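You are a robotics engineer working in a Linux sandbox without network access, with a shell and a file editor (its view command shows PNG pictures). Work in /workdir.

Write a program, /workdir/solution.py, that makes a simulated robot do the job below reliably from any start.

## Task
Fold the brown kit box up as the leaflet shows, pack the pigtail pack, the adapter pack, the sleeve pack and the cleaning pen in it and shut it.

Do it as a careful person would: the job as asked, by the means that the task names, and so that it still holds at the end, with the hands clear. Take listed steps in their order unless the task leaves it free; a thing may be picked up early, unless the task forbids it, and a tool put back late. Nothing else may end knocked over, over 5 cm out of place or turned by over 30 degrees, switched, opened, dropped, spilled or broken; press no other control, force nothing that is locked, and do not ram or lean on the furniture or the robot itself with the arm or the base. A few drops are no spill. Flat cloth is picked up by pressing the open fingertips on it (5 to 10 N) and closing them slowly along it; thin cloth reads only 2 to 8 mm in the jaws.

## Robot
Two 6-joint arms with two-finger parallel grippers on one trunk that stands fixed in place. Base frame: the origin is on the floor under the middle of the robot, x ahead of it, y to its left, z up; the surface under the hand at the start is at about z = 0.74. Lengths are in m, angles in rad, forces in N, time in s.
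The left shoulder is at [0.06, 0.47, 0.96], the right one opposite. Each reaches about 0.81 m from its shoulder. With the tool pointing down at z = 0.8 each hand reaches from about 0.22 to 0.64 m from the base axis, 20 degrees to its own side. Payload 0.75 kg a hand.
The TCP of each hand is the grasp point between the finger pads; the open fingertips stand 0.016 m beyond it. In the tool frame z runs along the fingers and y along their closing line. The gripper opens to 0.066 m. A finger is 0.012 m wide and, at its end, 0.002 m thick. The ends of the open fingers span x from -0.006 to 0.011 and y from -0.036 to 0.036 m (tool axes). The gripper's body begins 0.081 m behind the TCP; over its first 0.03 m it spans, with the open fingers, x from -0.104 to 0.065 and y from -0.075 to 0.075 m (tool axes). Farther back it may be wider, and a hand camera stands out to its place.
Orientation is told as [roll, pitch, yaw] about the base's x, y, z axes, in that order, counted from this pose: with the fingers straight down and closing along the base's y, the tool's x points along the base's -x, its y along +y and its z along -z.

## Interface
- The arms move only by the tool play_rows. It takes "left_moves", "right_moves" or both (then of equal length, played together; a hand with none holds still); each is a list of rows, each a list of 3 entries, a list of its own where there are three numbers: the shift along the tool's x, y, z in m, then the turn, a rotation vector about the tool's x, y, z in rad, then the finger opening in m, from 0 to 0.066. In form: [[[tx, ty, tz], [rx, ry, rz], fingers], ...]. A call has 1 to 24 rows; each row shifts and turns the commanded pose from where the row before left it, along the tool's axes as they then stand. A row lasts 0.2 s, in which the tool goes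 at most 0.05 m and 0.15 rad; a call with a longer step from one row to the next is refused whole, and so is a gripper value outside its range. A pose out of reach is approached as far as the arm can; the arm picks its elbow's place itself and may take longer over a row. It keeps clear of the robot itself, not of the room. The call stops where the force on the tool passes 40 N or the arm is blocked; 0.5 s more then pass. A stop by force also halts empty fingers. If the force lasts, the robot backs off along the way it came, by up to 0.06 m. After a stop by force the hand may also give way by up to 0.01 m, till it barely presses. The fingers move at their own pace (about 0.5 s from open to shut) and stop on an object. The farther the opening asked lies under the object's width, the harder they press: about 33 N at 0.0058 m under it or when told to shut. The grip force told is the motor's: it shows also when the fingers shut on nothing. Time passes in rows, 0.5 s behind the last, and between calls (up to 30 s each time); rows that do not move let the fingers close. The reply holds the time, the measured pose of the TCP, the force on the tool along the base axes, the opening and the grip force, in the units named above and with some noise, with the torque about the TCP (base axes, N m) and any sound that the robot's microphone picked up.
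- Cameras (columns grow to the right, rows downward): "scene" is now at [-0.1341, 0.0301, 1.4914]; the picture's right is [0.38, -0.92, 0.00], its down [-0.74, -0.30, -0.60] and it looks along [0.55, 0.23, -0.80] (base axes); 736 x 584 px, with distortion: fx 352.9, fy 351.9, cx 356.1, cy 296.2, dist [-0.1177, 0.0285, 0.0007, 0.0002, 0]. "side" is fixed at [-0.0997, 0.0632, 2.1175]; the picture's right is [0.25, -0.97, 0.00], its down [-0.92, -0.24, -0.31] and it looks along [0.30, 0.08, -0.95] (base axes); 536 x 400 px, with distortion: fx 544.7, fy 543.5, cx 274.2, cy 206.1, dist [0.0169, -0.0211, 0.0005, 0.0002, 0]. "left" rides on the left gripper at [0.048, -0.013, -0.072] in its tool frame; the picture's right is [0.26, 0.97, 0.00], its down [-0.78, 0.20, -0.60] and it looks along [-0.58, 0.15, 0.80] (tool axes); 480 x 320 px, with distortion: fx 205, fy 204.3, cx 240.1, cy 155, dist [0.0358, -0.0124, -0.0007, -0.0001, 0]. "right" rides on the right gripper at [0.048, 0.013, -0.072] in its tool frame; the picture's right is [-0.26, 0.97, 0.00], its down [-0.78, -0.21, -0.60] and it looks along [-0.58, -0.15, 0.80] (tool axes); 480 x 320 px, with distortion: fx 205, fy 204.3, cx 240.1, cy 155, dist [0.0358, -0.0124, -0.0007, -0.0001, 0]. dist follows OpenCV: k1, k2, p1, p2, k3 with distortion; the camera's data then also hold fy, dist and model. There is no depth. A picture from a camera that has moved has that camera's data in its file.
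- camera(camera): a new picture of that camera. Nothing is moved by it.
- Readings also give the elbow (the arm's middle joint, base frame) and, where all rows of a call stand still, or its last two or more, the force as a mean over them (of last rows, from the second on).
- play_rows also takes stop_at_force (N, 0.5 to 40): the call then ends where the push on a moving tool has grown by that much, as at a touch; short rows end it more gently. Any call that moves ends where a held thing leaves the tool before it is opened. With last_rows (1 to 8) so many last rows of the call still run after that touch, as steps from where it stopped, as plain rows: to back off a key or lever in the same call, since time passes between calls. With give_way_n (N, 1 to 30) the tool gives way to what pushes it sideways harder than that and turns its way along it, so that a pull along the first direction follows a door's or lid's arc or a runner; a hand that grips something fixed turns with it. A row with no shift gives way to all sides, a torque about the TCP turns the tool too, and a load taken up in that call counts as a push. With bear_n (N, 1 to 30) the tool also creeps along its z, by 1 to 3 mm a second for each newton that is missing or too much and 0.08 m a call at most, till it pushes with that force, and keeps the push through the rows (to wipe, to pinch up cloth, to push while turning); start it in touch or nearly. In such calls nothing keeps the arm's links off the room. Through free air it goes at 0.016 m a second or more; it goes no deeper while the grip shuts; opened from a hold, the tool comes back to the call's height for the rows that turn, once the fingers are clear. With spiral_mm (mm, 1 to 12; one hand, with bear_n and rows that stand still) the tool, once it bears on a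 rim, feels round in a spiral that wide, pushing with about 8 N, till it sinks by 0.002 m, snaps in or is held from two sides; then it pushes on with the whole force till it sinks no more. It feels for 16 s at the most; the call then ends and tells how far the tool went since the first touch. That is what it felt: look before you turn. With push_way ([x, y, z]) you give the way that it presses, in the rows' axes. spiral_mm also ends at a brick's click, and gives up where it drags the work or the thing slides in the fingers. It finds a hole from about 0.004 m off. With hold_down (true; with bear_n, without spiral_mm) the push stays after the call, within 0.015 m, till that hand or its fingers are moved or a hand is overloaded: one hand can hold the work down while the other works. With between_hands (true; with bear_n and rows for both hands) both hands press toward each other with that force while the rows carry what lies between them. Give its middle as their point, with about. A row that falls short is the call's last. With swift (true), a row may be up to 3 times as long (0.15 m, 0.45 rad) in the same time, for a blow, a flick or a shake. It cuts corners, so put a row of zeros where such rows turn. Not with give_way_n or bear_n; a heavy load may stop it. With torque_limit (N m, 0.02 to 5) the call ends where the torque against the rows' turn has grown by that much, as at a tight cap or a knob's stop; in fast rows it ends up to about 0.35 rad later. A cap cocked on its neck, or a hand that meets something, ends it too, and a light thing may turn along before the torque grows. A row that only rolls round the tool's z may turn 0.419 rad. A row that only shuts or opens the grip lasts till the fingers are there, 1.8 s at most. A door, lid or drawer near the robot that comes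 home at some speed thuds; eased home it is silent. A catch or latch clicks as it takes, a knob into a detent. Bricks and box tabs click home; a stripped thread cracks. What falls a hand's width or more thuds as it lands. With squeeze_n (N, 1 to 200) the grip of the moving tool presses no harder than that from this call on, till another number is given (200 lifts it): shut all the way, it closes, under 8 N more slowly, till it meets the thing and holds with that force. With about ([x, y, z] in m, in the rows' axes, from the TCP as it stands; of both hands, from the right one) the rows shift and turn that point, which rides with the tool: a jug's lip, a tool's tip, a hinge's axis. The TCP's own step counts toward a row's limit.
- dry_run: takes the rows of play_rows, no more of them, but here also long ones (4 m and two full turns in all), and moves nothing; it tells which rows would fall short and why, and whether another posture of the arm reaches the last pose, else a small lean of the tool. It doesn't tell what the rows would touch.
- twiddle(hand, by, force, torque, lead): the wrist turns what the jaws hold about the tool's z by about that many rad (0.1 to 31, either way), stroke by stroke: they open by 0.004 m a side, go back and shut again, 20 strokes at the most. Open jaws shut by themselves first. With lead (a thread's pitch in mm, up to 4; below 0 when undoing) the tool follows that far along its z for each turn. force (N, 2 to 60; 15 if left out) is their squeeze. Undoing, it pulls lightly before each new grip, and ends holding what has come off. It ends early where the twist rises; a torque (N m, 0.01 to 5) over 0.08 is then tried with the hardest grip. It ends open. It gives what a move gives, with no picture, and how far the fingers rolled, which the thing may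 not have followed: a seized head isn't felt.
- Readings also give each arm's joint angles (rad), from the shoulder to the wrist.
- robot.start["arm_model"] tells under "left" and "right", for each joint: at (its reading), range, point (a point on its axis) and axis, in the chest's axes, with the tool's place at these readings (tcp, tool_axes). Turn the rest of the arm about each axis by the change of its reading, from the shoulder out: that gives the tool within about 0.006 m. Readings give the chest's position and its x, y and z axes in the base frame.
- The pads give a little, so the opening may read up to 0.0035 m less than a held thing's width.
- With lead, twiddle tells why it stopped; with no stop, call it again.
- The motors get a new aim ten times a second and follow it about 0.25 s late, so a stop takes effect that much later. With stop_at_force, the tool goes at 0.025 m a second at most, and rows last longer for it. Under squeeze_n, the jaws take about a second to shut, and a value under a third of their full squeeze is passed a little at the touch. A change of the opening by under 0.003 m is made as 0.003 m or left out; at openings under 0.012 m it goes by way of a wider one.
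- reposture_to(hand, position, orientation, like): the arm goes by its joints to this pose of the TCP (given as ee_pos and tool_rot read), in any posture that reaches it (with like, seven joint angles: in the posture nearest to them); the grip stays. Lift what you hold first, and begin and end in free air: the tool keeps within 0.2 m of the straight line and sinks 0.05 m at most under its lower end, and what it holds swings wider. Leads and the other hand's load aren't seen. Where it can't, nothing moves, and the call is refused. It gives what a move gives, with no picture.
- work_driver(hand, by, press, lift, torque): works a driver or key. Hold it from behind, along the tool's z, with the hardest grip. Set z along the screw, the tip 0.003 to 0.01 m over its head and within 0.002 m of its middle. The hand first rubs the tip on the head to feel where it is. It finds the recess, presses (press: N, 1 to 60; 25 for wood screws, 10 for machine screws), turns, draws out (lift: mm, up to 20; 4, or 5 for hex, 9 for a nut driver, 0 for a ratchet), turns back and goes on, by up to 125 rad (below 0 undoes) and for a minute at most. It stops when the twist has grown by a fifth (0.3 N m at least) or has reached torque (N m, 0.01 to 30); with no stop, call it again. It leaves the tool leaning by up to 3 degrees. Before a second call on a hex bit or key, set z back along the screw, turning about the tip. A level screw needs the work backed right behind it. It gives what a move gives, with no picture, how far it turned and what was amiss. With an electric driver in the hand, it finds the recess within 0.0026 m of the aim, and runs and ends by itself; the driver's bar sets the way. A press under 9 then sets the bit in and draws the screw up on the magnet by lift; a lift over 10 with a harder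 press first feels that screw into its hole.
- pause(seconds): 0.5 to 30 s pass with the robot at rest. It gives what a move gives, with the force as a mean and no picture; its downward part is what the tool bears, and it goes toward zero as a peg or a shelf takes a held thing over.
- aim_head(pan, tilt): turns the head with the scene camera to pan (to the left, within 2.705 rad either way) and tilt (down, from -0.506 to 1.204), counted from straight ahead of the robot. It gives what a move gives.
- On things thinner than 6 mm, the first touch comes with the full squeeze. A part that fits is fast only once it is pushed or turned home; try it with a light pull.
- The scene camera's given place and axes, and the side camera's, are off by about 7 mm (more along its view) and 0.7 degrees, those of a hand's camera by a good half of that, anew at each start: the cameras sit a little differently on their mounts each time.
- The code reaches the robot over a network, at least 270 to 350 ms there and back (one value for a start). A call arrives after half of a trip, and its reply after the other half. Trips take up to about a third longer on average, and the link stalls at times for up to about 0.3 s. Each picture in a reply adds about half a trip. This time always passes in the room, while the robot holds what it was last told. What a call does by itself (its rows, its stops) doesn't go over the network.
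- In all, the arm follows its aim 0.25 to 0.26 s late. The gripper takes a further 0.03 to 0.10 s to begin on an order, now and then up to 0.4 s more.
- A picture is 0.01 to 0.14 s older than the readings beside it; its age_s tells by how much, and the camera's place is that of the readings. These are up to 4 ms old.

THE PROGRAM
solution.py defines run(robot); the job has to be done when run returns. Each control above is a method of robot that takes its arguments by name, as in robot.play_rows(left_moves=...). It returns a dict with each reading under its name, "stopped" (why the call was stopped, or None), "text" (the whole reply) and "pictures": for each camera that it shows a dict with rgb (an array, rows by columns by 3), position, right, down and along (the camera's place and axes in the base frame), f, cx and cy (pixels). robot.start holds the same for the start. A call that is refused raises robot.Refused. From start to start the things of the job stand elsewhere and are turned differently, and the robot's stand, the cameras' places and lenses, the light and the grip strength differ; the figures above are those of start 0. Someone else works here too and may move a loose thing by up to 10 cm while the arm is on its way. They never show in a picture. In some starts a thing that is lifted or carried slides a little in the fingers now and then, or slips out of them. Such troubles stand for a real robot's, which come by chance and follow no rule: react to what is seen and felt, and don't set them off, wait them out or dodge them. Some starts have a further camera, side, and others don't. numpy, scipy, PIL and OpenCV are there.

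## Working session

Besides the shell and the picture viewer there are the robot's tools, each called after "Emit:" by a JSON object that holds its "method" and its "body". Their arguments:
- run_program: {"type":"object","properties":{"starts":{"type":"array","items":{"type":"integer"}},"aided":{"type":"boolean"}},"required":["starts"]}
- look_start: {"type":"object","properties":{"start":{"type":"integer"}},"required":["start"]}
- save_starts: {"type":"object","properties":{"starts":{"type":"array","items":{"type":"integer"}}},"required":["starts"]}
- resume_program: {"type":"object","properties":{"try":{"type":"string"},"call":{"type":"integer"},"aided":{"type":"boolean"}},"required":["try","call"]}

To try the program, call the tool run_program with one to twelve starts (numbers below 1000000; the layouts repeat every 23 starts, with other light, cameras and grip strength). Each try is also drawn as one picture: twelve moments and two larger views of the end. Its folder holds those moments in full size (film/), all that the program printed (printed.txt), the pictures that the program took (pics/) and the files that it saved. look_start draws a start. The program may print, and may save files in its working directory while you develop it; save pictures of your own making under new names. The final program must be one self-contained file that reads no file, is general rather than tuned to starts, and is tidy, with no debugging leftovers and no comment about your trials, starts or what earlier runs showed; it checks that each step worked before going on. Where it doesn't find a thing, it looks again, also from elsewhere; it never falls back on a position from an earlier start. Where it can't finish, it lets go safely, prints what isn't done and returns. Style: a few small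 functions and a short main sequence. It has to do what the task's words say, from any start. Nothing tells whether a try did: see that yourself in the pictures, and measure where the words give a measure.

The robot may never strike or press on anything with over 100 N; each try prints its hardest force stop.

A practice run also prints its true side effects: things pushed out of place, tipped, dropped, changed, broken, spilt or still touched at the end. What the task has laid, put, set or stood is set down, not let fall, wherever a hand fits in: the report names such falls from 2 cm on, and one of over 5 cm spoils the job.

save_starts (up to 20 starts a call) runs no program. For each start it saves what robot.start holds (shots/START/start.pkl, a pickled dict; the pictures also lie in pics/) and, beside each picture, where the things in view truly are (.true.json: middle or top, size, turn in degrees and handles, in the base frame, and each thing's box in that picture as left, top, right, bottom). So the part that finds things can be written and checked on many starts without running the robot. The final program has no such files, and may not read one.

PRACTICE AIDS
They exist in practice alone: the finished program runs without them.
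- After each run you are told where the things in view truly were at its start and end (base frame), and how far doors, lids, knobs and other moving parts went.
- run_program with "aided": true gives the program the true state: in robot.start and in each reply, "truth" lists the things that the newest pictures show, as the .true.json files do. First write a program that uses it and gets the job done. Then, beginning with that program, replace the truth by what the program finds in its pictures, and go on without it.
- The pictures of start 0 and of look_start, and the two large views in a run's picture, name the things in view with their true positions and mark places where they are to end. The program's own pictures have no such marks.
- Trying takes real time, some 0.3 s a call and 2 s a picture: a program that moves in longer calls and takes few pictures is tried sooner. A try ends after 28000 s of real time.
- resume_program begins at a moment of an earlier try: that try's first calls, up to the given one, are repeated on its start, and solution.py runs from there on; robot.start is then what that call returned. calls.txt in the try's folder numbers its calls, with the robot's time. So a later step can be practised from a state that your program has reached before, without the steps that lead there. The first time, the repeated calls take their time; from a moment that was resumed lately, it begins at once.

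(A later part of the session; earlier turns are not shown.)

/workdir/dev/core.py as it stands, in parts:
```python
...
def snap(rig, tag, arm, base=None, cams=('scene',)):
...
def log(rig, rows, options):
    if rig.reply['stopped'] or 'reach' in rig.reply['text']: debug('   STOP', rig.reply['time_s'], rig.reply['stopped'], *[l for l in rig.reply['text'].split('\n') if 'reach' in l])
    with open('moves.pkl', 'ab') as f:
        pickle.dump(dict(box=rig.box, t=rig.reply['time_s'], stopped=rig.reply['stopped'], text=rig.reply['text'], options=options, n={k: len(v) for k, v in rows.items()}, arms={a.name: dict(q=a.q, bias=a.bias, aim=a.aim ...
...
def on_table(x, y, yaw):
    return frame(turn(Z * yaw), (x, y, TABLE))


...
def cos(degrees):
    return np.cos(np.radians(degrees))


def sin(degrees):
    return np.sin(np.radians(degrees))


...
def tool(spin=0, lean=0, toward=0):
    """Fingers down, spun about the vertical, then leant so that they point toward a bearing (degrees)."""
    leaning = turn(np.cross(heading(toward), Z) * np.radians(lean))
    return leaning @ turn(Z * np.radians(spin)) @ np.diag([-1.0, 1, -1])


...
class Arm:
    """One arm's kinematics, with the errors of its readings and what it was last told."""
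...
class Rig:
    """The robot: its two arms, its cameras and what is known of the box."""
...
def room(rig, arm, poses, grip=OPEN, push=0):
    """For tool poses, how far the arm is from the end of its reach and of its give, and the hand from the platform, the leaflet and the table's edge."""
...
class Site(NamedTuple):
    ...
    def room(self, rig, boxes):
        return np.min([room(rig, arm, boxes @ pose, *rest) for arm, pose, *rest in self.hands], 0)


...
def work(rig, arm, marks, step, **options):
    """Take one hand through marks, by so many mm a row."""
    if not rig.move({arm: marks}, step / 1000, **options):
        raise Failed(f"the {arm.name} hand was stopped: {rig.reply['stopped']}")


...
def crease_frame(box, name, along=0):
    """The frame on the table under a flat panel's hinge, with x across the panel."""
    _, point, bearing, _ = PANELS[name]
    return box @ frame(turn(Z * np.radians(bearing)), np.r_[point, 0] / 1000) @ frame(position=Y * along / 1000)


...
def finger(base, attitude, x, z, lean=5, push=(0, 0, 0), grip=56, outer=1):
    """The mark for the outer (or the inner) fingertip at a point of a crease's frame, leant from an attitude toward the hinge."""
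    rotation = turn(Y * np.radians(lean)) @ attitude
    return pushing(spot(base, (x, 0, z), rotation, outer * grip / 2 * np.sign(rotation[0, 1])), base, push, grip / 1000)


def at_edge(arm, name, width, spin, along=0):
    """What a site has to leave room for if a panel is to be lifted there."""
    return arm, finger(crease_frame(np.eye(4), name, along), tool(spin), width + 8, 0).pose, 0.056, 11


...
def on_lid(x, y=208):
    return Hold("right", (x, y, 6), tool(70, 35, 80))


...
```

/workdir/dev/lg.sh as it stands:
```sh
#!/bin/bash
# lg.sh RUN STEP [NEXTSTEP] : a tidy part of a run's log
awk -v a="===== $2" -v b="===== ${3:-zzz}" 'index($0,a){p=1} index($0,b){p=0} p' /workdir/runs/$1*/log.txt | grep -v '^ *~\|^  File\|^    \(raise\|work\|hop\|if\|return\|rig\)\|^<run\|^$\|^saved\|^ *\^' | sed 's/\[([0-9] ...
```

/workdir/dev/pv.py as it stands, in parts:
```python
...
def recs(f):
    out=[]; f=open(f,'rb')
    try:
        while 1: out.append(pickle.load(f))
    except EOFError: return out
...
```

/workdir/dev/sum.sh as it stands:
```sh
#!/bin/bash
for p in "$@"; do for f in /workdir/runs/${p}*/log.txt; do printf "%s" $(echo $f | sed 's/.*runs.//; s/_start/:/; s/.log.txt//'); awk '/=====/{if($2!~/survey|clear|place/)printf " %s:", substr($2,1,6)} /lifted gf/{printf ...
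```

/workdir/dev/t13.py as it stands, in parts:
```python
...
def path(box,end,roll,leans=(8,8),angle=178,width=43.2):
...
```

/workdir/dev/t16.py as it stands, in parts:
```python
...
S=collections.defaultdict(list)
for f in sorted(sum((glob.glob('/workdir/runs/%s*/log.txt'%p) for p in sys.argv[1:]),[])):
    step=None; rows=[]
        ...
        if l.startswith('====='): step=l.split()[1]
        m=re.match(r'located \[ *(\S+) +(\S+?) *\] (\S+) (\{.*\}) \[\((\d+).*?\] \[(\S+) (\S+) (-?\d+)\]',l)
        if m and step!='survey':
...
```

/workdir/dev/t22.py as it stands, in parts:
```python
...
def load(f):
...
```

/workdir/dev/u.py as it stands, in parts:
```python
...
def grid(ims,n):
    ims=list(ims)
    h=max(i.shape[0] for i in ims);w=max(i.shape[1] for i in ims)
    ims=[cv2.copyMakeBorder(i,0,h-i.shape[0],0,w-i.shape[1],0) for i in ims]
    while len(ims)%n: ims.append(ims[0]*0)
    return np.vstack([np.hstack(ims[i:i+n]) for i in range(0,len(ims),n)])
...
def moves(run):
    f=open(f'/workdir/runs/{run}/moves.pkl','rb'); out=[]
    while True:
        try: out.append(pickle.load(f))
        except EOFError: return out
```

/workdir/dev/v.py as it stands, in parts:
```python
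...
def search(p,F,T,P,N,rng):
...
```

```bash
cd /workdir; cp -r src old/src_123; dev/sum.sh 123; W=130 dev/lg.sh 123_start176 lock_front | grep -v '^station' | head -50; W=130 dev/lg.sh 123_start177 lock_front | grep -v '^station' | head -50
```

```text
123:175 far_si:-+ near_s:-+ fold_e: crease:S-+ lock_f:+ pack: fold_f:+ far_wi:-+ near_w:-+ lift_l: shut:
123:176 far_si:-+ near_s:-+ fold_e: crease:S+ lock_f:+SFFFF
123:177 far_si:-+ near_s:+ fold_e: crease:SSS+ lock_f:+FFFF
123:178 far_si:-+ near_s:-+ fold_e: crease:+ lock_f:+ pack: fold_f:+ far_wi:-+ near_w:--+ lift_l: shut:
123:179 far_si:-+ near_s:-+ fold_e: crease:S+ lock_f:+ pack:SS fold_f:+ far_wi:-+ near_w:+ lift_l: shut:
123:180 far_si:-+ near_s:-+ fold_e: crease:+ lock_f:+ pack: fold_f:+ far_wi:-+ near_w:S-+ lift_l: shut:
123:181 far_si:-+ near_s:+ fold_e: crease:S+ lock_f:+ pack: fold_f:-+ far_wi:-+ near_w:------F-O-----F-O-----FOO------FO
123:182 far_si:-+ near_s:+ fold_e: crease:S+ lock_f:+ pack: fold_f:-+ far_wi:-+ near_w:+ lift_l: shut:
123:183 far_si:-+ near_s:-+ fold_e: crease:S-+ lock_f:+ pack: fold_f:+ far_wi:-+ near_w:-+ lift_l: shut:
123:184 far_si:-+ near_s:S-+ fold_e: crease:S+ lock_f:+ pack: fold_f:+ far_wi:-+ near_w:+ lift_l: shut:
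123:185 far_si:-+ near_s:-+ fold_e: crease:SS++ lock_f:+S pack: fold_f:-+ far_wi:-+ near_w:+ lift_l: shut:
123:234 far_si:-+ near_s:SS+ fold_e:FFFF
===== lock_front
located [0.366 0.195] -3.1 {}  
   pressed left 20 6.6 [-3.   1.8 25.3]
located [0.366 0.195] -3.1 {'front wall': -1}  
located [0.366 0.194] -3.1 {}  
 630 seated gf 3.5 shift -8.2  [47 -7  4] [-2 -8 34] F [ 6  3 -5] w57.3 
 633 lifted gf 2.2  [ 24 -13  37] [-24 -15  67] F [12 -5 -2] w56.7 
 636 set  [94  1 13] [45  2 41] F [-1  1  2] w56.3 
located [0.369 0.193] -2.4 {'front wall': 16}  
 648 raised  [-19 -92  44] [-20 -74  73] F [ -3 -13   3] w34.2 
 650 pinned gf 5.9  [-20 -90  47] [-20 -82  59] F [ 2  0 13] w14.7 
 663 side  [-16 -93  45] [-16 -85  57] F [ 0  0 13] w14.7 
 672 side  [-16 -93  44] [-16 -85  57] F [ 0 -1 12] w14.7 
   STOP 681.4 stopped in row 14 (left hand): the force on the tool passed its limit at 40 N
FAILED lock the front wall the left hand was stopped: stopped in row 14 (left hand): the force on the tool passed its limit at 40 
located [0.4   0.238] -10.7 {}  
located [0.399 0.238] -10.9 {}  
   pressed left 20 12.0 [ 0.1  1.7 30.4]
   lag left [2. 2. 0.] [0.36 0.19] -11.0
located [0.353 0.169] -13.2 {}  
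located [0.358 0.189] -13.0 {}  
located [0.358 0.19 ] -13.0 {}  
   pressed left 20 12.0 [ 1.2  1.8 29.7]
located [0.353 0.169] -13.1 {'front wall': 47}  
located [0.353 0.169] -13.1 {'front wall': 47}  
 756 raised  [-18 -93  43] [-18 -74  73] F [ -1 -12   4] w34.4 
 758 pinned gf 7.4  [-18 -92  47] [-18 -83  60] F [ 0  3 15] w15.3 
 771 side  [-19 -93  46] [-19 -85  59] F [-1  0 16] w15.3 
 780 side  [-15 -94  46] [-15 -87  57] F [ 1  0 14] w12.8 
 790 64  [16  0 34] [-25   0  17] F [-9 -5  9] w44.5 
   squeezed -2 0.0172 33.1
 797 eased gf 6.8  [ 40 -99  26] [ 42 -82  19] F [0 1 6] w18.3 
 800 pressed  [ -20 -119   -1] [ -20 -111    9] F [0 1 4] w13.4 
   squeezed -2 0.0174 33.1
 807 eased gf 6.8  [ 40 -99  24] [ 41 -82  17] F [-3  2  6] w18.5 
 810 pressed  [ -21 -119   -1] [ -21 -112    8] F [ 0  0 10] w11.5 
   squeezed -2 0.0176 33.0
 818 eased gf 7.2  [ 39 -99  22] [ 40 -82  15] F [0 0 7] w18.9 
 821 pressed  [ -19 -120   -1] [ -19 -113    8] F [0 0 8] w12.0 
 839 rolled  [-140  154  324] [-128  192  323] F [ 1 -1 -2] w39.9 
located [0.374 0.19 ] -15.4 {'front wall': 49}  
FAILED lock the front wall the front wall does not stay up 
located [0.373 0.191] -15.5 {}  
   pressed left 20 12.0 [-0.6 -0.1 29.5]
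   lag left [1. 1. 1.] [0.36 0.19] -16.0
located [0.358 0.189] -16.2 {}  
   pressed left 20 11.2 [-0.6  1.9 27.9]
located [0.359 0.19 ] -16.1 {'front wall': 48}  
located [0.359 0.189] -16.0 {'front wall': 48}  
 882 raised  [-17 -93  42] [-17 -75  71] F [ 1 -9  4] w34.2 
===== lock_front
located [0.362 0.2  ] 2.3 {}  
   pressed left 20 12.0 [ 1.2 -0.8 26.2]
located [0.362 0.2  ] 2.3 {'front wall': 0}  
located [0.362 0.2  ] 2.4 {}  
 615 seated gf 7.3 shift -4.5  [51 -2  3] [ 1 -3 33] F [10  5 -3] w58.2 
 618 lifted gf 1.4  [ 20 -18  48] [-28 -19  78] F [13 -8  3] w56.4 
 621 set  [88  1 19] [40  1 47] F [ 0 -1  3] w55.9 
located [0.366 0.199] 3.2 {'front wall': 20}  
 633 raised  [-23 -87  50] [-23 -69  79] F [ -5 -11   4] w34.0 
 635 pinned gf 5.2  [-21 -88  48] [-21 -80  60] F [-3 -3 12] w14.5 
 648 side  [-20 -89  46] [-20 -82  58] F [-2 -2 12] w14.3 
 657 side  [-19 -91  45] [-19 -83  57] F [-1 -2 10] w14.0 
 666 64  [21 -4 33] [-20  -3  16] F [-7 -5  5] w44.4 
   squeezed -2 0.0166 29.9
 673 eased gf 32.2  [ 39 -98  29] [ 40 -83  23] F [-6  6 11] w16.1 
 676 pressed  [-27 -81  56] [-27 -74  68] F [-5 -7 31] w13.6 
   squeezed -2 0.0159 32.2
 684 eased gf 5.5  [ 36 -99  24] [ 37 -82  18] F [-3  2  4] w17.7 
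 687 pressed  [-26 -81  56] [-26 -76  65] F [-5 -9 37] w11.3 
   squeezed -2 0.0168 26.3
 695 eased gf 3.6  [ 30 -99  22] [ 31 -82  16] F [-3  1  4] w18.2 
 698 pressed  [-23 -83  55] [-23 -77  65] F [-2 -5 35] w12.0 
 716 rolled  [-106  166  324] [-85 198 324] F [ 1 -1 -1] w38.2 
located [ 0.415 -0.387] 19.9 {'front wall': 34}  
FAILED lock the front wall the front wall does not stay up 
FAILED lock the front wall the left hand does not reach the box 
FAILED lock the front wall the left hand does not reach the box 
FAILED lock the front wall the left hand does not reach the box 
```

```bash
cd /workdir; ls runs/123_start177/film | head -20; python3 dev/tr.py 123_start177 660 720 r; python3 dev/tr.py 123_start176 660 700 l; cat dev/tr.py
```

```text
00_0s.png
01_61s.png
02_99s.png
03_172s.png
04_275s.png
05_359s.png
06_414s.png
07_486s.png
08_562s.png
09_604s.png
10_662s.png
11_717s.png
662 R 353,111,51 lead 1,-7,-23 p-0,2,-9 F0,-1,11 w14  
663 R 353,111,51 lead 1,-7,-23 p-0,2,-9 F0,-2,10 w14  
666 R 352,111,48 lead 2,-7,-20 p-0,2,-9 F1,2,7 w14  
668 R5 358,108,68 lead 9,1,10 p0,0,0 F6,7,-6 w26  
671 R 358,108,69 lead 9,1,10 p0,0,0 F5,7,-6 w26  
672 R 358,108,69 lead 9,1,9 p0,0,0 F5,6,-7 w26  
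673 R 358,108,70 lead 9,1,9 p0,0,0 F4,6,-5 w26  
676 R11 344,111,62 lead 1,-24,-59 p-0,3,-20 F-4,-7,31 w14  
679 R9 358,101,68 lead 9,-1,10 p0,0,0 F6,8,-7 w26  
680 R 358,100,68 lead 9,-0,10 p0,0,0 F5,7,-6 w26  
682 R 358,100,68 lead 9,-0,9 p0,0,0 F5,6,-6 w26  
684 R 358,100,69 lead 9,-0,9 p0,0,0 F5,7,-5 w26  
687 R12 345,110,61 lead -1,-28,-67 p-0,3,-24 F-5,-10,37 w11  
690 R10 342,108,67 lead 25,-8,10 p0,0,0 F5,12,-8 w26  
692 R 343,107,68 lead 24,-7,10 p0,0,0 F3,10,-7 w26  
693 R 343,107,68 lead 24,-7,10 p0,0,0 F4,10,-6 w26  
695 R 347,105,68 lead 20,-5,10 p0,0,0 F3,7,-6 w26  
698 R12 349,102,60 lead -4,-27,-66 p-0,3,-24 F-2,-6,35 w12  
699 R 349,102,60 lead -4,-27,-66 p-0,3,-24 F-2,-6,34 w12  
701 R 349,102,60 lead -4,-27,-66 p-0,3,-24 F-2,-5,33 w12  
703 R 349,102,60 lead -4,-27,-66 p-0,3,-24 F-3,-4,33 w12  
706 R 349,102,60 lead -4,-27,-66 p-0,3,-24 F-2,-3,33 w12  
709 R8 360,98,67 lead 11,0,7 p0,0,0 F2,2,-4 w13  
711 R3 359,98,69 lead 11,0,5 p0,0,0 F0,0,-3 w32  
712 R4 359,73,95 lead 9,-1,10 p0,0,0 F7,7,-6 w32  
716 R15 262,-360,324 lead 1,10,3 p0,0,0 F1,2,-4 w32  
661 L6 273,227,21 lead -5,-4,-3 p0,0,0 F-10,8,10 w2  
663 L3 277,227,20 lead -9,-4,-2 p0,0,0 F-3,3,3 w30  
664 L2 279,227,83 lead -5,-3,4 p0,0,0 F0,1,-5 w30  
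666 L6 472,217,84 lead -7,-2,-4 p0,0,0 F-6,4,1 w66  
668 L4 472,218,22 lead -12,-3,-9 p0,0,0 F3,-0,3 w66  
670 L6 464,220,22 lead -12,-9,4 p0,0,0 F8,-3,-0 w2  
672 L3 461,216,23 lead -9,-5,4 p0,0,0 F7,-4,-5 w30  
673 L3 460,215,100 lead -4,-4,8 p0,0,0 F-1,-0,-5 w30  
676 L13 409,120,98 lead -16,-4,-9 p0,0,0 F1,-1,1 w58  
678 L1 409,119,90 lead -17,-3,-11 p0,0,0 F1,-0,4 w58  
681 L14 421,108,46 lead -32,-17,-30 p-0,-3,-3 F3,-3,3 w44 stopped in row 14 (left hand): 
683 L 421,109,46 lead -14,-5,-6 p0,0,0 F4,-4,1 w44  
685 L3 420,109,46 lead -13,-7,-1 p0,0,0 F5,-3,-1 w65  
686 L4 418,118,92 lead -6,-6,5 p0,0,0 F0,0,-5 w64  
690 L12 258,360,322 lead 3,7,6 p0,0,0 F0,-0,-4 w64  
691 L 258,360,323 lead 3,6,5 p0,0,0 F1,-1,-4 w64  
693 L 258,360,323 lead 3,6,5 p0,0,0 F1,-1,-4 w64  
694 L 258,360,323 lead 3,6,4 p0,0,0 F0,-1,-2 w64  
698 L 258,360,324 lead 3,6,4 p0,0,0 F1,-0,-3 w64  
699 L1 258,360,324 lead 3,6,3 p0,0,0 F1,-2,-3 w64  
"""tips in the base frame (mm): tr.py RUN t0 t1"""
import sys; sys.path.insert(0,'/workdir/dev')
from pv import *
d=glob.glob('/workdir/runs/%s*'%sys.argv[1])[0]
for m in recs(d+'/moves.pkl'):
    if float(sys.argv[2])<=m['t']<=float(sys.argv[3]):
        s='%.0f'%m['t']
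        for n,a in m['arms'].items():
            if len(sys.argv)>4 and n[0] not in sys.argv[4]: continue
            tip=C.place(a['pose'],C.Z*C.TIP)-(0,0,.74); cmd=C.place(a['command'],C.Z*C.TIP)-(0,0,.74)
            s+=' %s%s %s lead %s p%s F%s w%.0f'%(n[0].upper(),m['n'].get(n+'_moves',''),*(','.join('%.0f'%x for x in v) for v in (tip*1000,(cmd-tip)*1000,a['push'],a['force'])),a['width']*1000)
        print(s,(m['stopped'] or '')[:30],'REACH' if 'out of reach' in m['text'] else '')
```

View /workdir/runs/123_start177/film.png

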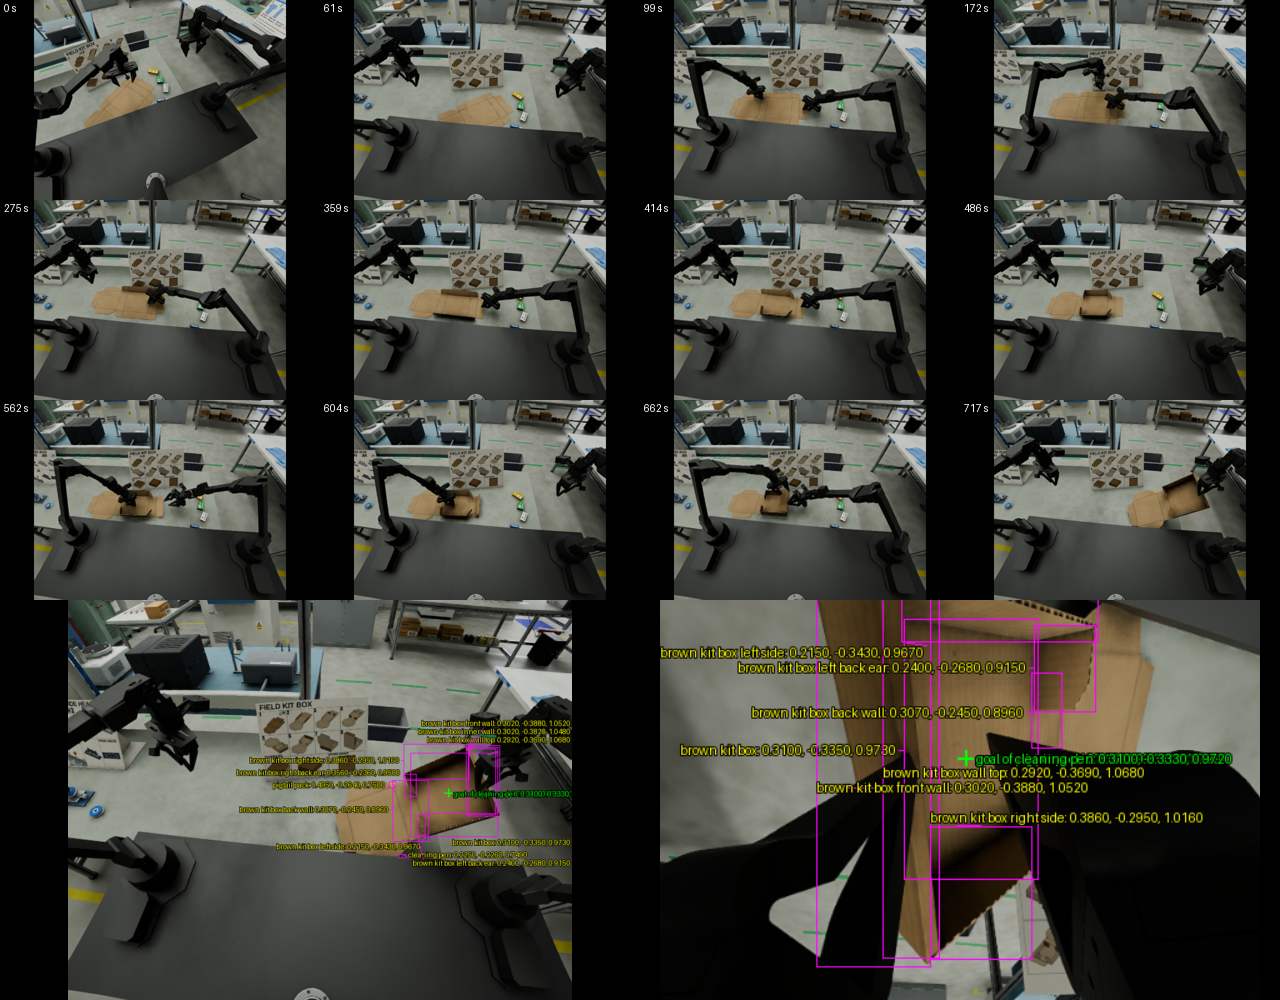

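```bash
cd /workdir; for f in runs/12[123]_*/log.txt; do echo "$(echo $f | cut -c6-17): $(grep -h ' pinned\| pressed  \| 64  \| eased' $f | head -7 | sed 's/gf [0-9.]*//; s/  */ /g; s/^ *[0-9]* //; s/\[ /[/g' | awk '{ if ($1=="eased") printf "| e %s ", $NF; else if ($1=="64") printf "| 64 %s %s %s %s ", $5,$6,$7,$12; else printf "| %s %s %s %s %s %s", substr($1,1,3),$3,$4,$11,$12,($13?$15:"") }')"; done | cut -c1-220; grep -c click runs/12[123]_*/log.txt | tr '\n' ' ' | sed 's/runs.//g; s/.log.txt//g; s/_start/:/g'
```

```text
121_start153: | pin 0.189 -1] -92 43] 56]| e w17.7 
121_start154: | pin 0.193 2] 46] [-17 F| e click 
121_start155: | pin 0.195 -1] -88 46] 59]| e click 
121_start156: | pin 0.192 -1] -90 47] 60]| e w19.2 | e w20.0 | e w21.2 
121_start157: | pin 0.183 -3] [-19 -81 [2| e w19.5 
121_start158: | pin 0.179 -3] 47] [-19 F| e click 
121_start159: | pin 0.194 -2] 48] [-20 F| e w15.8 | e w16.1 | e w16.3 | pin 0.188 -5] F [1 w17.5| e w16.1 | e w16.3 
121_start160: | pin 0.193 -2] 46] [-19 F| e w18.6 | e w19.8 
121_start161: | pin 0.187 -2] 47] [-20 F| e w16.2 
121_start165: 
121_start173: | pin 0.194 0] 46] [-18 F| e click 
121_start188: 
122_start162: | pin -92 46] 12] w14.9 | 64 [-24 -4 16] w44.3 | e w17.3 | pre -87 41] 21] w17.0 click
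122_start163: | ear 64 31] 13] w15.4 
122_start164: | pin -89 48] 15] w16.2 | 64 [-23 -3 15] w44.7 | e w19.2 | pre -88 41] 23] w18.4 click
122_start166: | pin -90 46] 11] w14.4 | pin -94 46] 12] w14.4 | pin -94 46] 13] w15.0 | pin -94 45] 14] w15.4 
122_start167: | pin -92 44] 12] w14.6 | pin -93 44] 13] w14.6 | pin -91 45] 14] w14.4 | pin -91 44] 12] w14.9 
122_start168: | pin -89 47] 14] w14.6 | pin -94 47] 16] w14.8 | pin -94 46] 15] w15.6 | pin -94 46] 14] w15.1 
122_start169: | pin -89 47] 12] w15.5 | 64 [-23 -2 17] w44.4 | e w18.1 | pre -88 41] 21] w17.0 click
122_start170: | pin -88 50] 15] w15.0 | 64 [-20 -2 18] w43.8 | e w17.0 | pre -88 43] 24] w16.2 click
122_start171: | pin -88 47] 13] w16.0 | pin -88 47] 14] w15.6 | pin -87 47] 14] w15.2 | pin -88 47] 14] w15.6 
122_start172: | pin -89 46] 14] w16.0 | 64 [-23 -5 14] w44.9 | e w19.4 | pre -89 41] 21] w16.2 click
122_start174: | pin -91 44] 13] w14.9 | pin -94 45] 12] w14.9 | pin -93 45] 13] w14.9 | pin -94 45] 13] w15.2 
122_start211: | pin -88 43] 14] w14.4 | 64 [-24 -6 16] w44.7 | e w19.2 | pre -89 37] 27] w17.7 | e w20.7 | pre -88 35] 33] w19.2 
123_start175: | pin -89 48] 13] w14.9 | 64 [-21 -3 16] w44.0 | e w17.6 | pre -89 41] 22] w16.6 click
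123_start176: | pin -90 47] 13] w14.7 | pin -92 47] 15] w15.3 | 64 [-25 0 17] w44.5 | e w18.3 | pre -119 -1] 4] w13.4 | e w18.5 | pre -119 -1] 10] w11.5 
123_start177: | pin -88 48] 12] w14.5 | 64 [-20 -3 16] w44.4 | e w16.1 | pre -81 56] 31] w13.6 | e w17.7 | pre -81 56] 37] w11.3 | e w18.2 
123_start178: | pin -90 46] 14] w15.1 | 64 [-21 -1 16] w44.2 | e w17.8 | pre -85 42] 24] w15.8 click
123_start179: | pin -88 48] 15] w14.7 | 64 [-22 -4 16] w44.1 | e w18.6 | pre -87 42] 22] w16.8 click
123_start180: | pin -88 48] 12] w14.6 | 64 [-22 -4 15] w44.7 | e w18.2 | pre -90 41] 25] w16.1 | e w19.0 | pre -87 40] 25] w17.4 click
123_start181: | pin -90 48] 14] w15.2 | 64 [-21 -4 17] w44.6 | e w18.0 | pre -89 43] 24] w16.4 click
123_start182: | pin -89 48] 12] w15.0 | 64 [-23 -3 16] w43.8 | e w17.4 | pre -88 42] 20] w16.1 click
123_start183: | pin -86 48] 14] w15.5 | 64 [-23 -1 20] w44.4 | e w17.0 | pre -84 54] 32] w12.6 | e w17.4 | pre -85 41] 28] w17.4 click
123_start184: | pin -89 48] 13] w14.5 | 64 [-21 -2 15] w44.2 | e w18.5 | pre -88 42] 22] w16.1 click
123_start185: | pin -89 48] 13] w15.0 | 64 [-23 -2 17] w44.4 | e w15.7 | pre -88 42] 24] w15.7 click
123_start234: 
121:153:1 121:154:1 121:155:1 121:156:0 121:157:1 121:158:1 121:159:0 121:160:1 121:161:1 121:165:0 121:173:1 121:188:0 122:162:1 122:163:0 122:164:1 122:166:0 122:167:0 122:168:0 122:169:1 122:170:1 122:171:0 122:172:1 122:174:0 122:211:0 123:175:1 123:176:0 123:177:0 123:178:1 123:179:1 123:180:1 123:181:1 123:182:1 123:183:1 123:184:1 123:185:1 123:234:0 
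```

```bash
cd /workdir; cat dev/h.py dev/go.py; ls dev/e*.py | tail -3; cat $(ls -t dev/e[0-9]*.py | head -1); W=130 dev/lg.sh 123_start176 crease lock_front | grep -v '^station' | tail -12; W=130 dev/lg.sh 123_start181 near_wing | grep -v '^station' | head -48
```

```text
def run(robot):
    import traceback
    rig=load_rig(robot,BLOB)
    try: trial(rig,*rig.arms)
    except (Failed, robot.Refused) as e: debug('FAILED',e, traceback.format_exc()[-500:]); print('FAILED',e)
KEYS = 'survey clear_table place far_side near_side fold_ears crease lock_front pack fold_flap far_wing near_wing lift_lid shut'.split()
def run(robot):
    import traceback
    rig = load_rig(robot, BLOB) if 'BLOB' in globals() else Rig(robot)
    try:
        for key, name in list(zip(KEYS, STEPS))[KEYS.index(FIRST):KEYS.index(FINAL) + 1]:
            debug('=====', key); save_rig(rig, key)
            if not attempt(rig, name): return print('NOT DONE', key)
        save_rig(rig, 'end'); print('done')
    except Exception:
        debug(traceback.format_exc()); print(traceback.format_exc()[-600:])
dev/e9.py
dev/ed.py
dev/edges.py
def trial(rig,L,R):
    locate(rig)
    snap(rig,'start',R)
    for y in (-89,-86):
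        hold(rig,Hold("right",(0,y,57),tool(0,35,90),15))
        snap(rig,'pressed %d'%y,R)
        let_go(rig,R)
        snap(rig,'free',R)
    withdraw(rig)
    debug([(t['name'],t.get('now')) for t in rig.robot.camera(camera='scene')['truth'] if 'wall' in t['name']])
   pressed left 20 12.0 [ 0.   0.4 25.5]
located [0.364 0.194] -3.7 {}  
   STOP 563.1 stopped in row 12 (left hand): the force on the tool passed its limit at 40 N
 567 seated gf 9.6 shift -3.8  [53 -1 -2] [-6 -1  5] F [13  3 -3] w59.0 
 570 lifted gf 2.2  [24  0 49] [-32  -1  57] F [17 -4  4] w56.9 
 573 set  [67 -2 13] [11 -2 18] F [-1  1  2] w56.3 
located [0.365 0.197] -3.1 {'wall top': 12}  
   pressed left 20 7.7 [ 0.5 -0.8 27.4]
 588 under gf 0.5  [26  1  6] [-9  1 51] F [ 7 -3  3] w56.5 
 591 root gf 1.0  [-10 -12  26] [-44 -13  71] F [15 -4  6] w56.7 
 598 creased  [  15 -130    3] F [-1 -1 27] w0.0 
located [0.366 0.195] -3.1 {'wall top': 61}  
===== near_wing
located [ 0.362 -0.113] 3.7 {}  
located [ 0.364 -0.114] 3.4 {}  
   pressed right 20 11.4 [ 5.4  7.8 25.7]
   lag right [-3. -1. -3.] [ 0.403 -0.11 ] 3.0
located [ 0.384 -0.104] 1.3 {}  
located [ 0.385 -0.104] 1.4 {}  
   pressed right 20 9.9 [ 0.3  0.5 24.6]
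   lag right [-3. -1. -4.] [ 0.393 -0.11 ] 1.0
located [ 0.387 -0.109] 0.3 {}  
   pressed right 20 9.4 [ 8.4  9.1 22.6]
located [ 0.382 -0.113] 0.8 {}  
1271 seated gf 0.1 shift -10.0  [-50 -13  12] [ 5 -9  5] F [ 3 -3  2] w56.1 
1274 lifted gf 0.0  [-55  -7  39] [ 1 -4 32] F [ 1  0 -6] w56.1 
located [ 0.379 -0.108] 1.6 {}  
   pressed right 20 9.5 [ 1.2  1.6 23.3]
   lag right [-4.  1. -3.] [ 0.393 -0.11 ] 2.0
located [ 0.386 -0.107] 0.7 {}  
   pressed right 20 9.8 [11.3 14.6 20.5]
located [ 0.381 -0.11 ] 1.3 {}  
1316 seated gf 0.0 shift -10.0  [-47 -13  10] [ 9 -8  4] F [ 0 -1 -1] w56.1 
1319 lifted gf 0.1  [-52  -5  39] [ 4 -3 33] F [ 0  0 -6] w56.1 
located [ 0.378 -0.107] 2.1 {}  
   pressed right 20 9.2 [ 5.8  7.6 22. ]
   lag right [-4.  1. -4.] [ 0.398 -0.11 ] 2.0
located [ 0.386 -0.107] 0.3 {}  
   pressed right 20 8.5 [ 7.7  9.3 20.4]
located [ 0.382 -0.11 ] 1.0 {}  
1361 seated gf 0.1 shift -10.0  [-46 -12  11] [ 9 -7  4] F [ 0  1 -3] w56.1 
1364 lifted gf 0.1  [-49  -3  40] [ 7 -1 34] F [ 1  0 -5] w56.1 
located [ 0.38  -0.106] 1.9 {}  
   pressed right 20 9.5 [ 9.8 11.8 22.4]
   lag right [-4.  1. -4.] [ 0.398 -0.11 ] 2.0
located [ 0.386 -0.107] 0.3 {}  
   pressed right 20 9.8 [ 6.8  9.3 22.3]
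located [ 0.381 -0.111] 0.8 {}  
1406 seated gf 0.0 shift -10.0  [-44 -11  10] [11 -6  4] F [ 1 -1 -3] w56.1 
1409 lifted gf 0.0  [-46  -3  39] [10 -1 33] F [ 0  1 -6] w56.1 
located [ 0.379 -0.108] 1.6 {}  
   pressed right 20 9.3 [ 3.3  5.5 23.1]
   lag right [-4.  0. -4.] [ 0.393 -0.11 ] 2.0
located [ 0.384 -0.109] 0.2 {}  
   pressed right 20 10.3 [ 4.3  5.7 23.6]
located [ 0.379 -0.113] 0.7 {}  
1452 seated gf 0.1 shift -10.0  [-47 -14  11] [ 8 -8  4] F [ 0  1 -4] w56.1 
1455 lifted gf 0.1  [-44  -2  39] [12  0 33] F [ 0  0 -5] w56.1 
located [ 0.378 -0.109] 1.2 {}  
   pressed right 20 10.0 [ 5.7  7.5 23. ]
```

```bash
cd /workdir; python3 dev/tr.py 123_start181 1255 1322 l | grep 'L[0-9]'; echo; grep -h -A30 '===== near_wing' runs/123_start1{75,78,80,82,83,84,85}/log.txt | grep 'seated\|lifted\|=====' | cut -c1-90; W=130 dev/lg.sh 123_start181 near_wing | grep 'seated\|out of\|FAILED' | cut -c1-100; W=130 dev/lg.sh 123_start181 near_wing | grep station | sort | uniq -c | sort -rn | head
```

```text
1262 L1 257,362,319 lead 7,-7,4 p0,0,0 F1,0,2 w56  
1266 L17 267,143,83 lead -6,-13,-1 p0,0,0 F1,0,3 w56  
1268 L5 274,148,10 lead -4,-17,2 p0,0,0 F-3,5,3 w56  
1271 L12 313,153,9 lead -5,-19,5 p11,0,-3 F-3,3,2 w56  
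1274 L11 318,147,36 lead -1,-19,12 p6,0,0 F-0,-0,-6 w56  
1277 L8 275,145,12 lead -5,-17,2 p0,0,0 F-2,5,3 w56  
1278 L3 265,140,84 lead -4,-18,12 p0,0,0 F-0,-1,-5 w56  
1310 L1 266,137,90 lead -4,-16,7 p0,0,0 F-0,-1,-1 w56  
1311 L1 261,142,86 lead -6,-14,7 p0,0,0 F4,-4,-2 w56  
1313 L5 274,147,12 lead -4,-17,2 p0,0,0 F-3,4,4 w56  
1316 L12 306,153,7 lead -4,-19,7 p11,0,-3 F0,1,-1 w56  
1319 L11 311,147,36 lead -1,-19,13 p6,0,0 F0,-0,-6 w56  
1322 L8 275,146,13 lead -5,-18,1 p0,0,0 F-3,4,4 w56  

===== near_wing
1202 seated gf 9.4 shift 0.0  [-15   2   5] [45  1  0] F [18 -3  1] w59.8 
1205 lifted gf 0.1  [-44  -6  39] [12 -4 32] F [ 0  0 -4] w56.2 
===== near_wing
1125 seated gf 10.1 shift 0.0  [-14   3   5] [46  1  0] F [19 -2  5] w59.5 
1128 lifted gf 0.1  [-45  -6  38] [11 -4 32] F [-1 -1 -5] w56.4 
1154 seated gf 0.1 shift -10.0  [-49 -10  13] [ 7 -6  6] F [ 2 -4  0] w56.4 
1157 lifted gf 0.0  [-53  -5  39] [ 3 -3 33] F [ 0  0 -5] w56.4 
===== near_wing
1040 seated gf 8.8 shift 0.0  [-15  -1   5] [44 -1  0] F [19 -5  3] w59.3 
1043 lifted gf 0.0  [-46  -8  37] [10 -5 31] F [ 1 -1 -5] w56.4 
===== near_wing
1043 seated gf 10.4 shift 0.0  [-13  -3   5] [45 -4  0] F [21 -9  6] w59.0 
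1046 lifted gf 6.4  [-20  -3  31] [38 -4 26] F [13 -5 -3] w57.9 
===== lift_lid
===== near_wing
1184 seated gf 9.8 shift 0.0  [-12   0   4] [46 -1  0] F [20 -5  4] w58.8 
1187 lifted gf 0.0  [-46  -9  39] [10 -6 33] F [ 0  0 -6] w55.9 
1228 seated gf 10.7 shift 0.0  [-13  -3   4] [46 -4 -1] F [23 -9  3] w59.2 
1231 lifted gf 3.3  [-32  -4  36] [25 -4 31] F [ 7 -4 -3] w57.0 
===== near_wing
1169 seated gf 9.2 shift 0.0  [-13   3   5] [45  3  0] F [19 -4  5] w58.5 
1172 lifted gf 5.6  [-20   3  32] [37  2 27] F [12 -2 -4] w57.4 
===== lift_lid
===== near_wing
1213 seated gf 10.7 shift 0.0  [-14   0   4] [45 -1 -1] F [20 -7  6] w59.5 
1216 lifted gf 6.6  [-22   0  32] [36 -1 27] F [14 -4 -2] w58.1 
===== lift_lid
1271 seated gf 0.1 shift -10.0  [-50 -13  12] [ 5 -9  5] F [ 3 -3  2] w56.1 
1316 seated gf 0.0 shift -10.0  [-47 -13  10] [ 9 -8  4] F [ 0 -1 -1] w56.1 
1361 seated gf 0.1 shift -10.0  [-46 -12  11] [ 9 -7  4] F [ 0  1 -3] w56.1 
1406 seated gf 0.0 shift -10.0  [-44 -11  10] [11 -6  4] F [ 1 -1 -3] w56.1 
1452 seated gf 0.1 shift -10.0  [-47 -14  11] [ 8 -8  4] F [ 0  1 -4] w56.1 
1497 seated gf 0.0 shift -10.0  [-44 -13  10] [11 -8  3] F [ 0  0 -4] w56.1 
FAILED fold the near wing the near wing could not be lifted 
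1592 seated gf 5.7 shift 0.0  [-14   1   7] [44  1  1] F [10 -1  2] w57.7 
   out of step left [-0.0163 -0.0052 -0.0005]
1636 seated gf 0.0 shift -10.0  [-48 -12  10] [ 8 -7  4] F [-1  2 -4] w56.1 
1682 seated gf 0.1 shift -10.0  [-48 -11  12] [ 8 -6  5] F [-1  4 -5] w56.1 
1728 seated gf 0.0 shift -10.0  [-45 -10  12] [10 -5  6] F [-2  3 -5] w56.1 
1774 seated gf 0.0 shift -10.0  [-48 -11  16] [ 7 -5  8] F [-3  5 -4] w56.1 
1820 seated gf 0.1 shift -10.0  [-46 -10  16] [10 -5  9] F [-3  6 -5] w56.1 
FAILED fold the near wing the near wing could not be lifted 
1914 seated gf 0.2 shift -10.0  [-34  -6  12] [21 -3  5] F [-4  6 -5] w56.1 
   out of step left [-0.0172 -0.0041  0.0019]
1960 seated gf 0.1 shift -10.0  [-49 -10  12] [ 7 -6  6] F [-5  6 -5] w56.1 
2005 seated gf 0.1 shift -10.0  [-50  -9  16] [ 5 -5  9] F [-4  6 -5] w56.1 
2050 seated gf 0.1 shift -10.0  [-48  -7  17] [ 7 -3 10] F [-4  6 -5] w56.1 
2096 seated gf 0.2 shift -10.0  [-53  -8  21] [ 2 -3 13] F [-4  7 -4] w56.1 
2141 seated gf 0.0 shift -10.0  [-53  -6  22] [ 2 -2 15] F [-5  6 -4] w56.1 
FAILED fold the near wing the near wing could not be lifted 
   out of step left [ 0.0102 -0.0211 -0.0079]
   out of step left [-0.0327  0.0197  0.0136]
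2220 seated gf 0.1 shift -10.0  [-61  -2  13] [-5  2  7] F [-4  6 -4] w56.1 
2266 seated gf 0.0 shift -10.0  [-61  -1  16] [-5  3  9] F [-4  6 -4] w56.1 
2312 seated gf 0.1 shift -10.0  [-46   0  19] [10  4 12] F [-4  7 -5] w56.1 
2358 seated gf 0.0 shift -10.0  [-50   1  20] [ 6  4 13] F [-4  6 -4] w56.1 
2404 seated gf 0.1 shift -10.0  [-50   1  22] [ 5  5 15] F [-4  7 -4] w56.1 
2450 seated gf 0.1 shift -10.0  [-53   1  23] [ 2  5 15] F [-4  5 -3] w56.1 
FAILED fold the near wing the near wing could not be lifted 
   out of step left [ 0.0198 -0.0251 -0.0148]
      9 station 0.388 -0.11 [ 0.388 -0.11 ] 0.0 0.009
      7 station 0.388 -0.11 [ 0.393 -0.11 ] 1.0 0.009
      6 station 0.388 -0.11 [ 0.393 -0.11 ] 1.0 0.011
      6 station 0.388 -0.11 [ 0.388 -0.11 ] -0.0 0.01
      5 station 0.388 -0.11 [ 0.393 -0.11 ] 1.0 0.01
      5 station 0.388 -0.11 [ 0.388 -0.11 ] -0.0 0.011
      4 station 0.388 -0.11 [ 0.393 -0.11 ] 1.0 0.008
      4 station 0.388 -0.11 [ 0.388 -0.11 ] 0.0 0.008
      4 station 0.388 -0.11 [ 0.388 -0.11 ] 0.0 0.007
      2 station 0.388 -0.11 [ 0.388 -0.11 ] -1.0 0.012
```

```bash
cd /workdir/dev; cat > t30.py <<'E'
"""t30.py STEP y RUNS: where the panel lay at each seat, and whether the finger met the edge"""
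import sys,re,glob,numpy as np
step,y=sys.argv[1],float(sys.argv[2]); rows=[]
for p in sys.argv[3:]:
  for f in sorted(glob.glob('/workdir/runs/%s*/log.txt'%p)):
    on=0; out=[]
    for l in open(f):
        if l.startswith('====='): on=step in l
        if not on: continue
        m=re.match(r'located \[ *(\S+) +(\S+?) *\] (\S+)',l)
        if m: x=float(m[1])-y*np.sin(np.radians(float(m[3])))
        m=re.search(r'seated gf (\S+)',l)
        if m: g=float(m[1])
        m=re.search(r'lifted gf (\S+)',l)
        if m: out.append('%.0f%s'%(1000*x,'+' if float(m[1])>.6 else '-' if g>2 else 'MISS'))
    if out: print(f.split('/')[3].replace('_start',':'),*out[:7],end='  | ')
print()
E
python3 t30.py near_wing 0.245 121 122 123; python3 t30.py near_side 0.02 123; python3 t30.py far_wing 0.245 123; cat > t31.py <<'E'
from pv import *
r=pickle.load(open('/workdir/runs/123_start181/near_wing.pkl','rb'))
rig=C.Rig.__new__(C.Rig); rig.__dict__.update(r['rest']); rig.arms=[]
for s in r['arms']:
    a=C.Arm.__new__(C.Arm); a.__dict__.update(s); rig.arms.append(a)
rig.left,rig.right=rig.arms
for hx in (35,10):
  hands=[C.at_edge(rig.left,'near wing',43,-90,-10),C.on_lid(hx).on(rig)]
  for y in (-.11,-.13,-.15):
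    print(hx,y,[(x,[int(1000*C.room(rig,arm,C.on_table(x/1000,y,0)@pose,*rest)) for arm,pose,*rest in hands]) for x in (380,390,400,410,420)])
E
python3 t31.py
```

```text
121:153 377- 381+  | 121:155 365MISS 385- 388+  | 121:156 380- 381+  | 121:157 373- 377- 385+  | 121:158 372MISS  | 121:159 386- 389+  | 121:160 372MISS 386- 387- 388+  | 121:161 371MISS 381- 383+  | 121:173 372- 382+  | 122:162 380- 382+  | 122:164 383+  | 122:169 364MISS 383- 381+  | 122:170 377MISS 383- 382+  | 122:172 376+  | 123:175 379- 378+  | 123:178 380- 374MISS 380+  | 123:179 377+  | 123:180 380- 379+  | 123:181 379MISS 375MISS 378MISS 378MISS 376MISS 378MISS 380-  | 123:182 379+  | 123:183 381- 377+  | 123:184 375+  | 123:185 379+  | 
123:175 394- 395+  | 123:176 396- 393+  | 123:177 398+  | 123:178 401- 392+  | 123:179 399- 390+  | 123:180 400- 390+  | 123:181 400+  | 123:182 400+  | 123:183 394- 390+  | 123:184 398- 391+  | 123:185 396- 394+  | 123:234 364+  | 
123:175 359- 364+  | 123:178 361- 360+  | 123:179 352- 345+  | 123:180 350- 357+  | 123:181 352- 348+  | 123:182 343- 351+  | 123:183 361- 359+  | 123:184 357- 358+  | 123:185 355- 362+  | 
35 -0.11 [(380, [1, 24]), (390, [11, 18]), (400, [21, 12]), (410, [31, 5]), (420, [31, 0])]
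35 -0.13 [(380, [1, 40]), (390, [11, 34]), (400, [21, 27]), (410, [28, 21]), (420, [27, 14])]
35 -0.15 [(380, [1, 55]), (390, [11, 49]), (400, [21, 42]), (410, [24, 36]), (420, [23, 29])]
10 -0.11 [(380, [1, 38]), (390, [11, 33]), (400, [21, 27]), (410, [31, 21]), (420, [31, 15])]
10 -0.13 [(380, [1, 55]), (390, [11, 49]), (400, [21, 43]), (410, [28, 37]), (420, [27, 30])]
10 -0.15 [(380, [1, 65]), (390, [11, 65]), (400, [21, 58]), (410, [24, 52]), (420, [23, 46])]
```

```bash
cd /workdir; cat > dev/e10.py <<'E'
def trial(rig,L,R):
    base = crease_frame(rig.box, "front wall", 45)
    def on_inner_wall(b, grip, force=3.5, gap=0):
        r = np.interp(b, (0, 60), (40, 44))
        x, z = -6.9 - r * cos(b) - (1.5 + gap) * sin(b), 54.5 - r * sin(b) + (1.5 + gap) * cos(b)
        return finger(base, tool(90), x, z, np.interp(b, (0, 60), (-30, -22)), (force * sin(b), 0, -force * cos(b) - 1), grip, -1)
    snap(rig,'start',L,base,('scene','right'))
    for b,g in ((0,58),(15,58),(30,58),(45,58),(55,50),(64,44)):
        work(rig, rig.left, [on_inner_wall(b, g)], 6)
        snap(rig,'b%d'%b,L,base,('scene','right'))
E
python3 - <<'E'
import sys; sys.path.insert(0,'/workdir/dev')
from pv import recs
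print([m['t'] for m in recs('/workdir/runs/123_start176/moves.pkl') if 670<m['t']<683])
E
./mk.py dev/e10.py 123_start176 678.5
```

```text
[671.5, 672.9, 676.5, 677.5, 681.4]
123_start176 ['326 677.5 s play_rows']
```

Emit:
{"method": "resume_program", "body": {"try": "123_start176", "call": 326, "aided": true}}

```text
start 176: the program ran to its end; ended at 697 s after 27 calls; force stops 1, the hardest at 40 N; side effects: kit box front is still touched; kit box roll is still touched; kit box inner is still touched; picture: runs/124_start176/film.png
truly, at the start (base frame, m): brown kit box middle [0.378, 0.188, 0.741], turned 29.0 degrees; pigtail pack middle [0.578, -0.051, 0.75], turned -79.0 degrees; brown kit box inside top [0.377, 0.19, 0.743], turned 29.0 degrees; adapter pack middle [0.428, -0.15, 0.751], turned -95.0 degrees; sleeve pack middle [0.339, -0.141, 0.749], turned -64.0 degrees; cleaning pen middle [0.248, -0.008, 0.749], turned 79.0 degrees; brown kit box front wall middle [0.435, 0.085, 0.741], turned to -0.0 degrees (shut 90.0, open 0.0); brown kit box left side middle [0.274, 0.131, 0.741], turned to 0.0 degrees (shut 90.0, open 0.0); brown kit box wall top middle [0.449, 0.058, 0.741], turned to -0.0 degrees (shut 90.0, open 0.0); brown kit box right side middle [0.481, 0.245, 0.741], turned to 0.0 degrees (shut 90.0, open 0.0); brown kit box left front ear middle [0.331, 0.028, 0.741], turned to -0.0 degrees (shut 90.0, open 0.0); brown kit box back wall middle [0.321, 0.292, 0.741], turned to -0.0 degrees (shut 90.0, open 0.0); brown kit box inner wall middle [0.463, 0.033, 0.741], turned to -0.0 degrees (shut 90.0, open 0.0); brown kit box right front ear middle [0.538, 0.142, 0.741], turned to -0.0 degrees (shut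 90.0, open 0.0); brown kit box left back ear middle [0.218, 0.234, 0.741], turned to 0.0 degrees (shut 90.0, open 0.0); brown kit box right back ear middle [0.425, 0.348, 0.741], turned to 0.0 degrees (shut 90.0, open 0.0)
truly, at the end (base frame, m): brown kit box middle [0.366, 0.191, 0.742], turned -5.0 degrees; pigtail pack middle [0.578, -0.051, 0.75], turned -79.0 degrees; brown kit box inside top [0.366, 0.193, 0.744], turned -5.0 degrees; adapter pack middle [0.428, -0.15, 0.751], turned -95.0 degrees; sleeve pack middle [0.507, -0.135, 0.749], turned -91.0 degrees; cleaning pen middle [0.295, -0.194, 0.749], turned 135.0 degrees; brown kit box wall top middle [0.358, 0.101, 0.796], turned to 66.7 degrees (shut 90.0, open 0.0); brown kit box right front ear middle [0.421, 0.097, 0.769], turned to 89.5 degrees (shut 90.0, open 0.0); brown kit box front wall middle [0.358, 0.099, 0.768], turned to 88.6 degrees (shut 90.0, open 0.0); brown kit box inner wall middle [0.359, 0.114, 0.773], turned to 93.4 degrees (shut 90.0, open 0.0); brown kit box left front ear middle [0.295, 0.108, 0.769], turned to 89.5 degrees (shut 90.0, open 0.0); brown kit box right side middle [0.458, 0.183, 0.769], turned to 87.5 degrees (shut 90.0, open 0.0); brown kit box left side middle [0.273, 0.199, 0.769], turned to 87.5 degrees (shut 90.0, open 0.0); brown kit box right back ear middle [0.436, 0.273, 0.77], turned to 89.7 degrees (shut 90.0, open 0.0); brown kit box left back ear middle [0.31, 0.285, 0.77], turned to 88.1 degrees (shut 90.0, open 0.0); brown kit box back wall middle [0.376, 0.309, 0.742], turned to -0.6 degrees (shut 90.0, open 0.0)
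truly, parts that move: brown kit box front wall turns from 90 (shut) to 0 (open) degrees: -0 at the start, -0.5 to 93.1 on the way, 88.6 at the end; brown kit box left side turns from 90 (shut) to 0 (open) degrees: 0 at the start, 0 to 137.2 on the way, 87.5 at the end; brown kit box wall top turns from 90 (shut) to 0 (open) degrees: -0 at the start, -0.1 to 82.3 on the way, 66.7 at the end; brown kit box right side turns from 90 (shut) to 0 (open) degrees: 0 at the start, 0 to 134.8 on the way, 87.5 at the end; brown kit box left front ear turns from 90 (shut) to 0 (open) degrees: -0 at the start, -4.6 to 117.6 on the way, 89.5 at the end; brown kit box back wall turns from 90 (shut) to 0 (open) degrees: -0 at the start, -1.9 to 0.2 on the way, -0.6 at the end; brown kit box inner wall turns from 90 (shut) to 0 (open) degrees: -0 at the start, -0.1 to 94.6 on the way, 93.4 at the end; brown kit box right front ear turns from 90 (shut) to 0 (open) degrees: -0 at the start, -1.1 to 112.8 on the way, 89.5 at the end
```

```bash
cd /workdir; cut -c1-200 runs/124_start176/log.txt; cd dev; python3 - <<'E'
import glob,cv2,numpy as np,os
from u import grid
ps=sorted(glob.glob('/workdir/runs/124_start176/pics/*.png')); print([os.path.basename(p) for p in ps])
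L=[p for p in ps if 'left' in p][-7:]; R=[p for p in ps if 'right' in p][-7:]
ims=[np.clip(255*(cv2.imread(p)/255)**.7,0,255).astype(np.uint8) for p in [L[0],L[3],L[5],R[0],R[3],R[5]]]
cv2.imwrite('a.png',grid(ims,3))
E
```

```text
 678 start [0.365 0.198 -3] WT=53 FW=84 IW=24 LFe=88 RFe=88 Rs=81 Ls=81 RBe=90 LBe=88 [  5  -2 105] [-45  -2  76] F [0 1 4] w57.8 
 681 b0 [0.364 0.197 -3] WT=46 IW=58 [ 3 -2 84] [-47  -2  56] F [0 2 9] w57.3 
 684 b15 [0.364 0.197 -3 tilt 1] FW=87 IW=74 [ 7 -2 72] [-44  -3  45] F [-5 -4  8] w57.5 
 686 b30 [0.364 0.196 -3 tilt 2] IW=84 Rs=85 Ls=85 [11 -3 62] [-40  -2  36] F [-5 -4 11] w57.5 
 689 b45 [0.364 0.194 -3] WT=53 IW=92 [19 -3 51] [-33  -3  27] F [-9 -9 12] w57.8 
 692 b55 [0.365 0.192 -4] WT=60 [18 -3 39] [-28  -3  20] F [-8 -5  7] w49.8 
 695 b64 [0.366 0.191 -5] WT=66 Rs=88 Ls=88 [18 -4 31] [-23  -3  14] F [-7 -4  5] w44.1 
['375_scene.png', '376_right.png', '377_left.png', '379_scene.png', '380_right.png', '381_left.png', '383_scene.png', '384_right.png', '385_left.png', '387_scene.png', '388_right.png', '389_left.png', '391_scene.png', '392_right.png', '393_left.png', '395_scene.png', '396_right.png', '397_left.png', '399_scene.png', '400_right.png', '401_left.png']
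```

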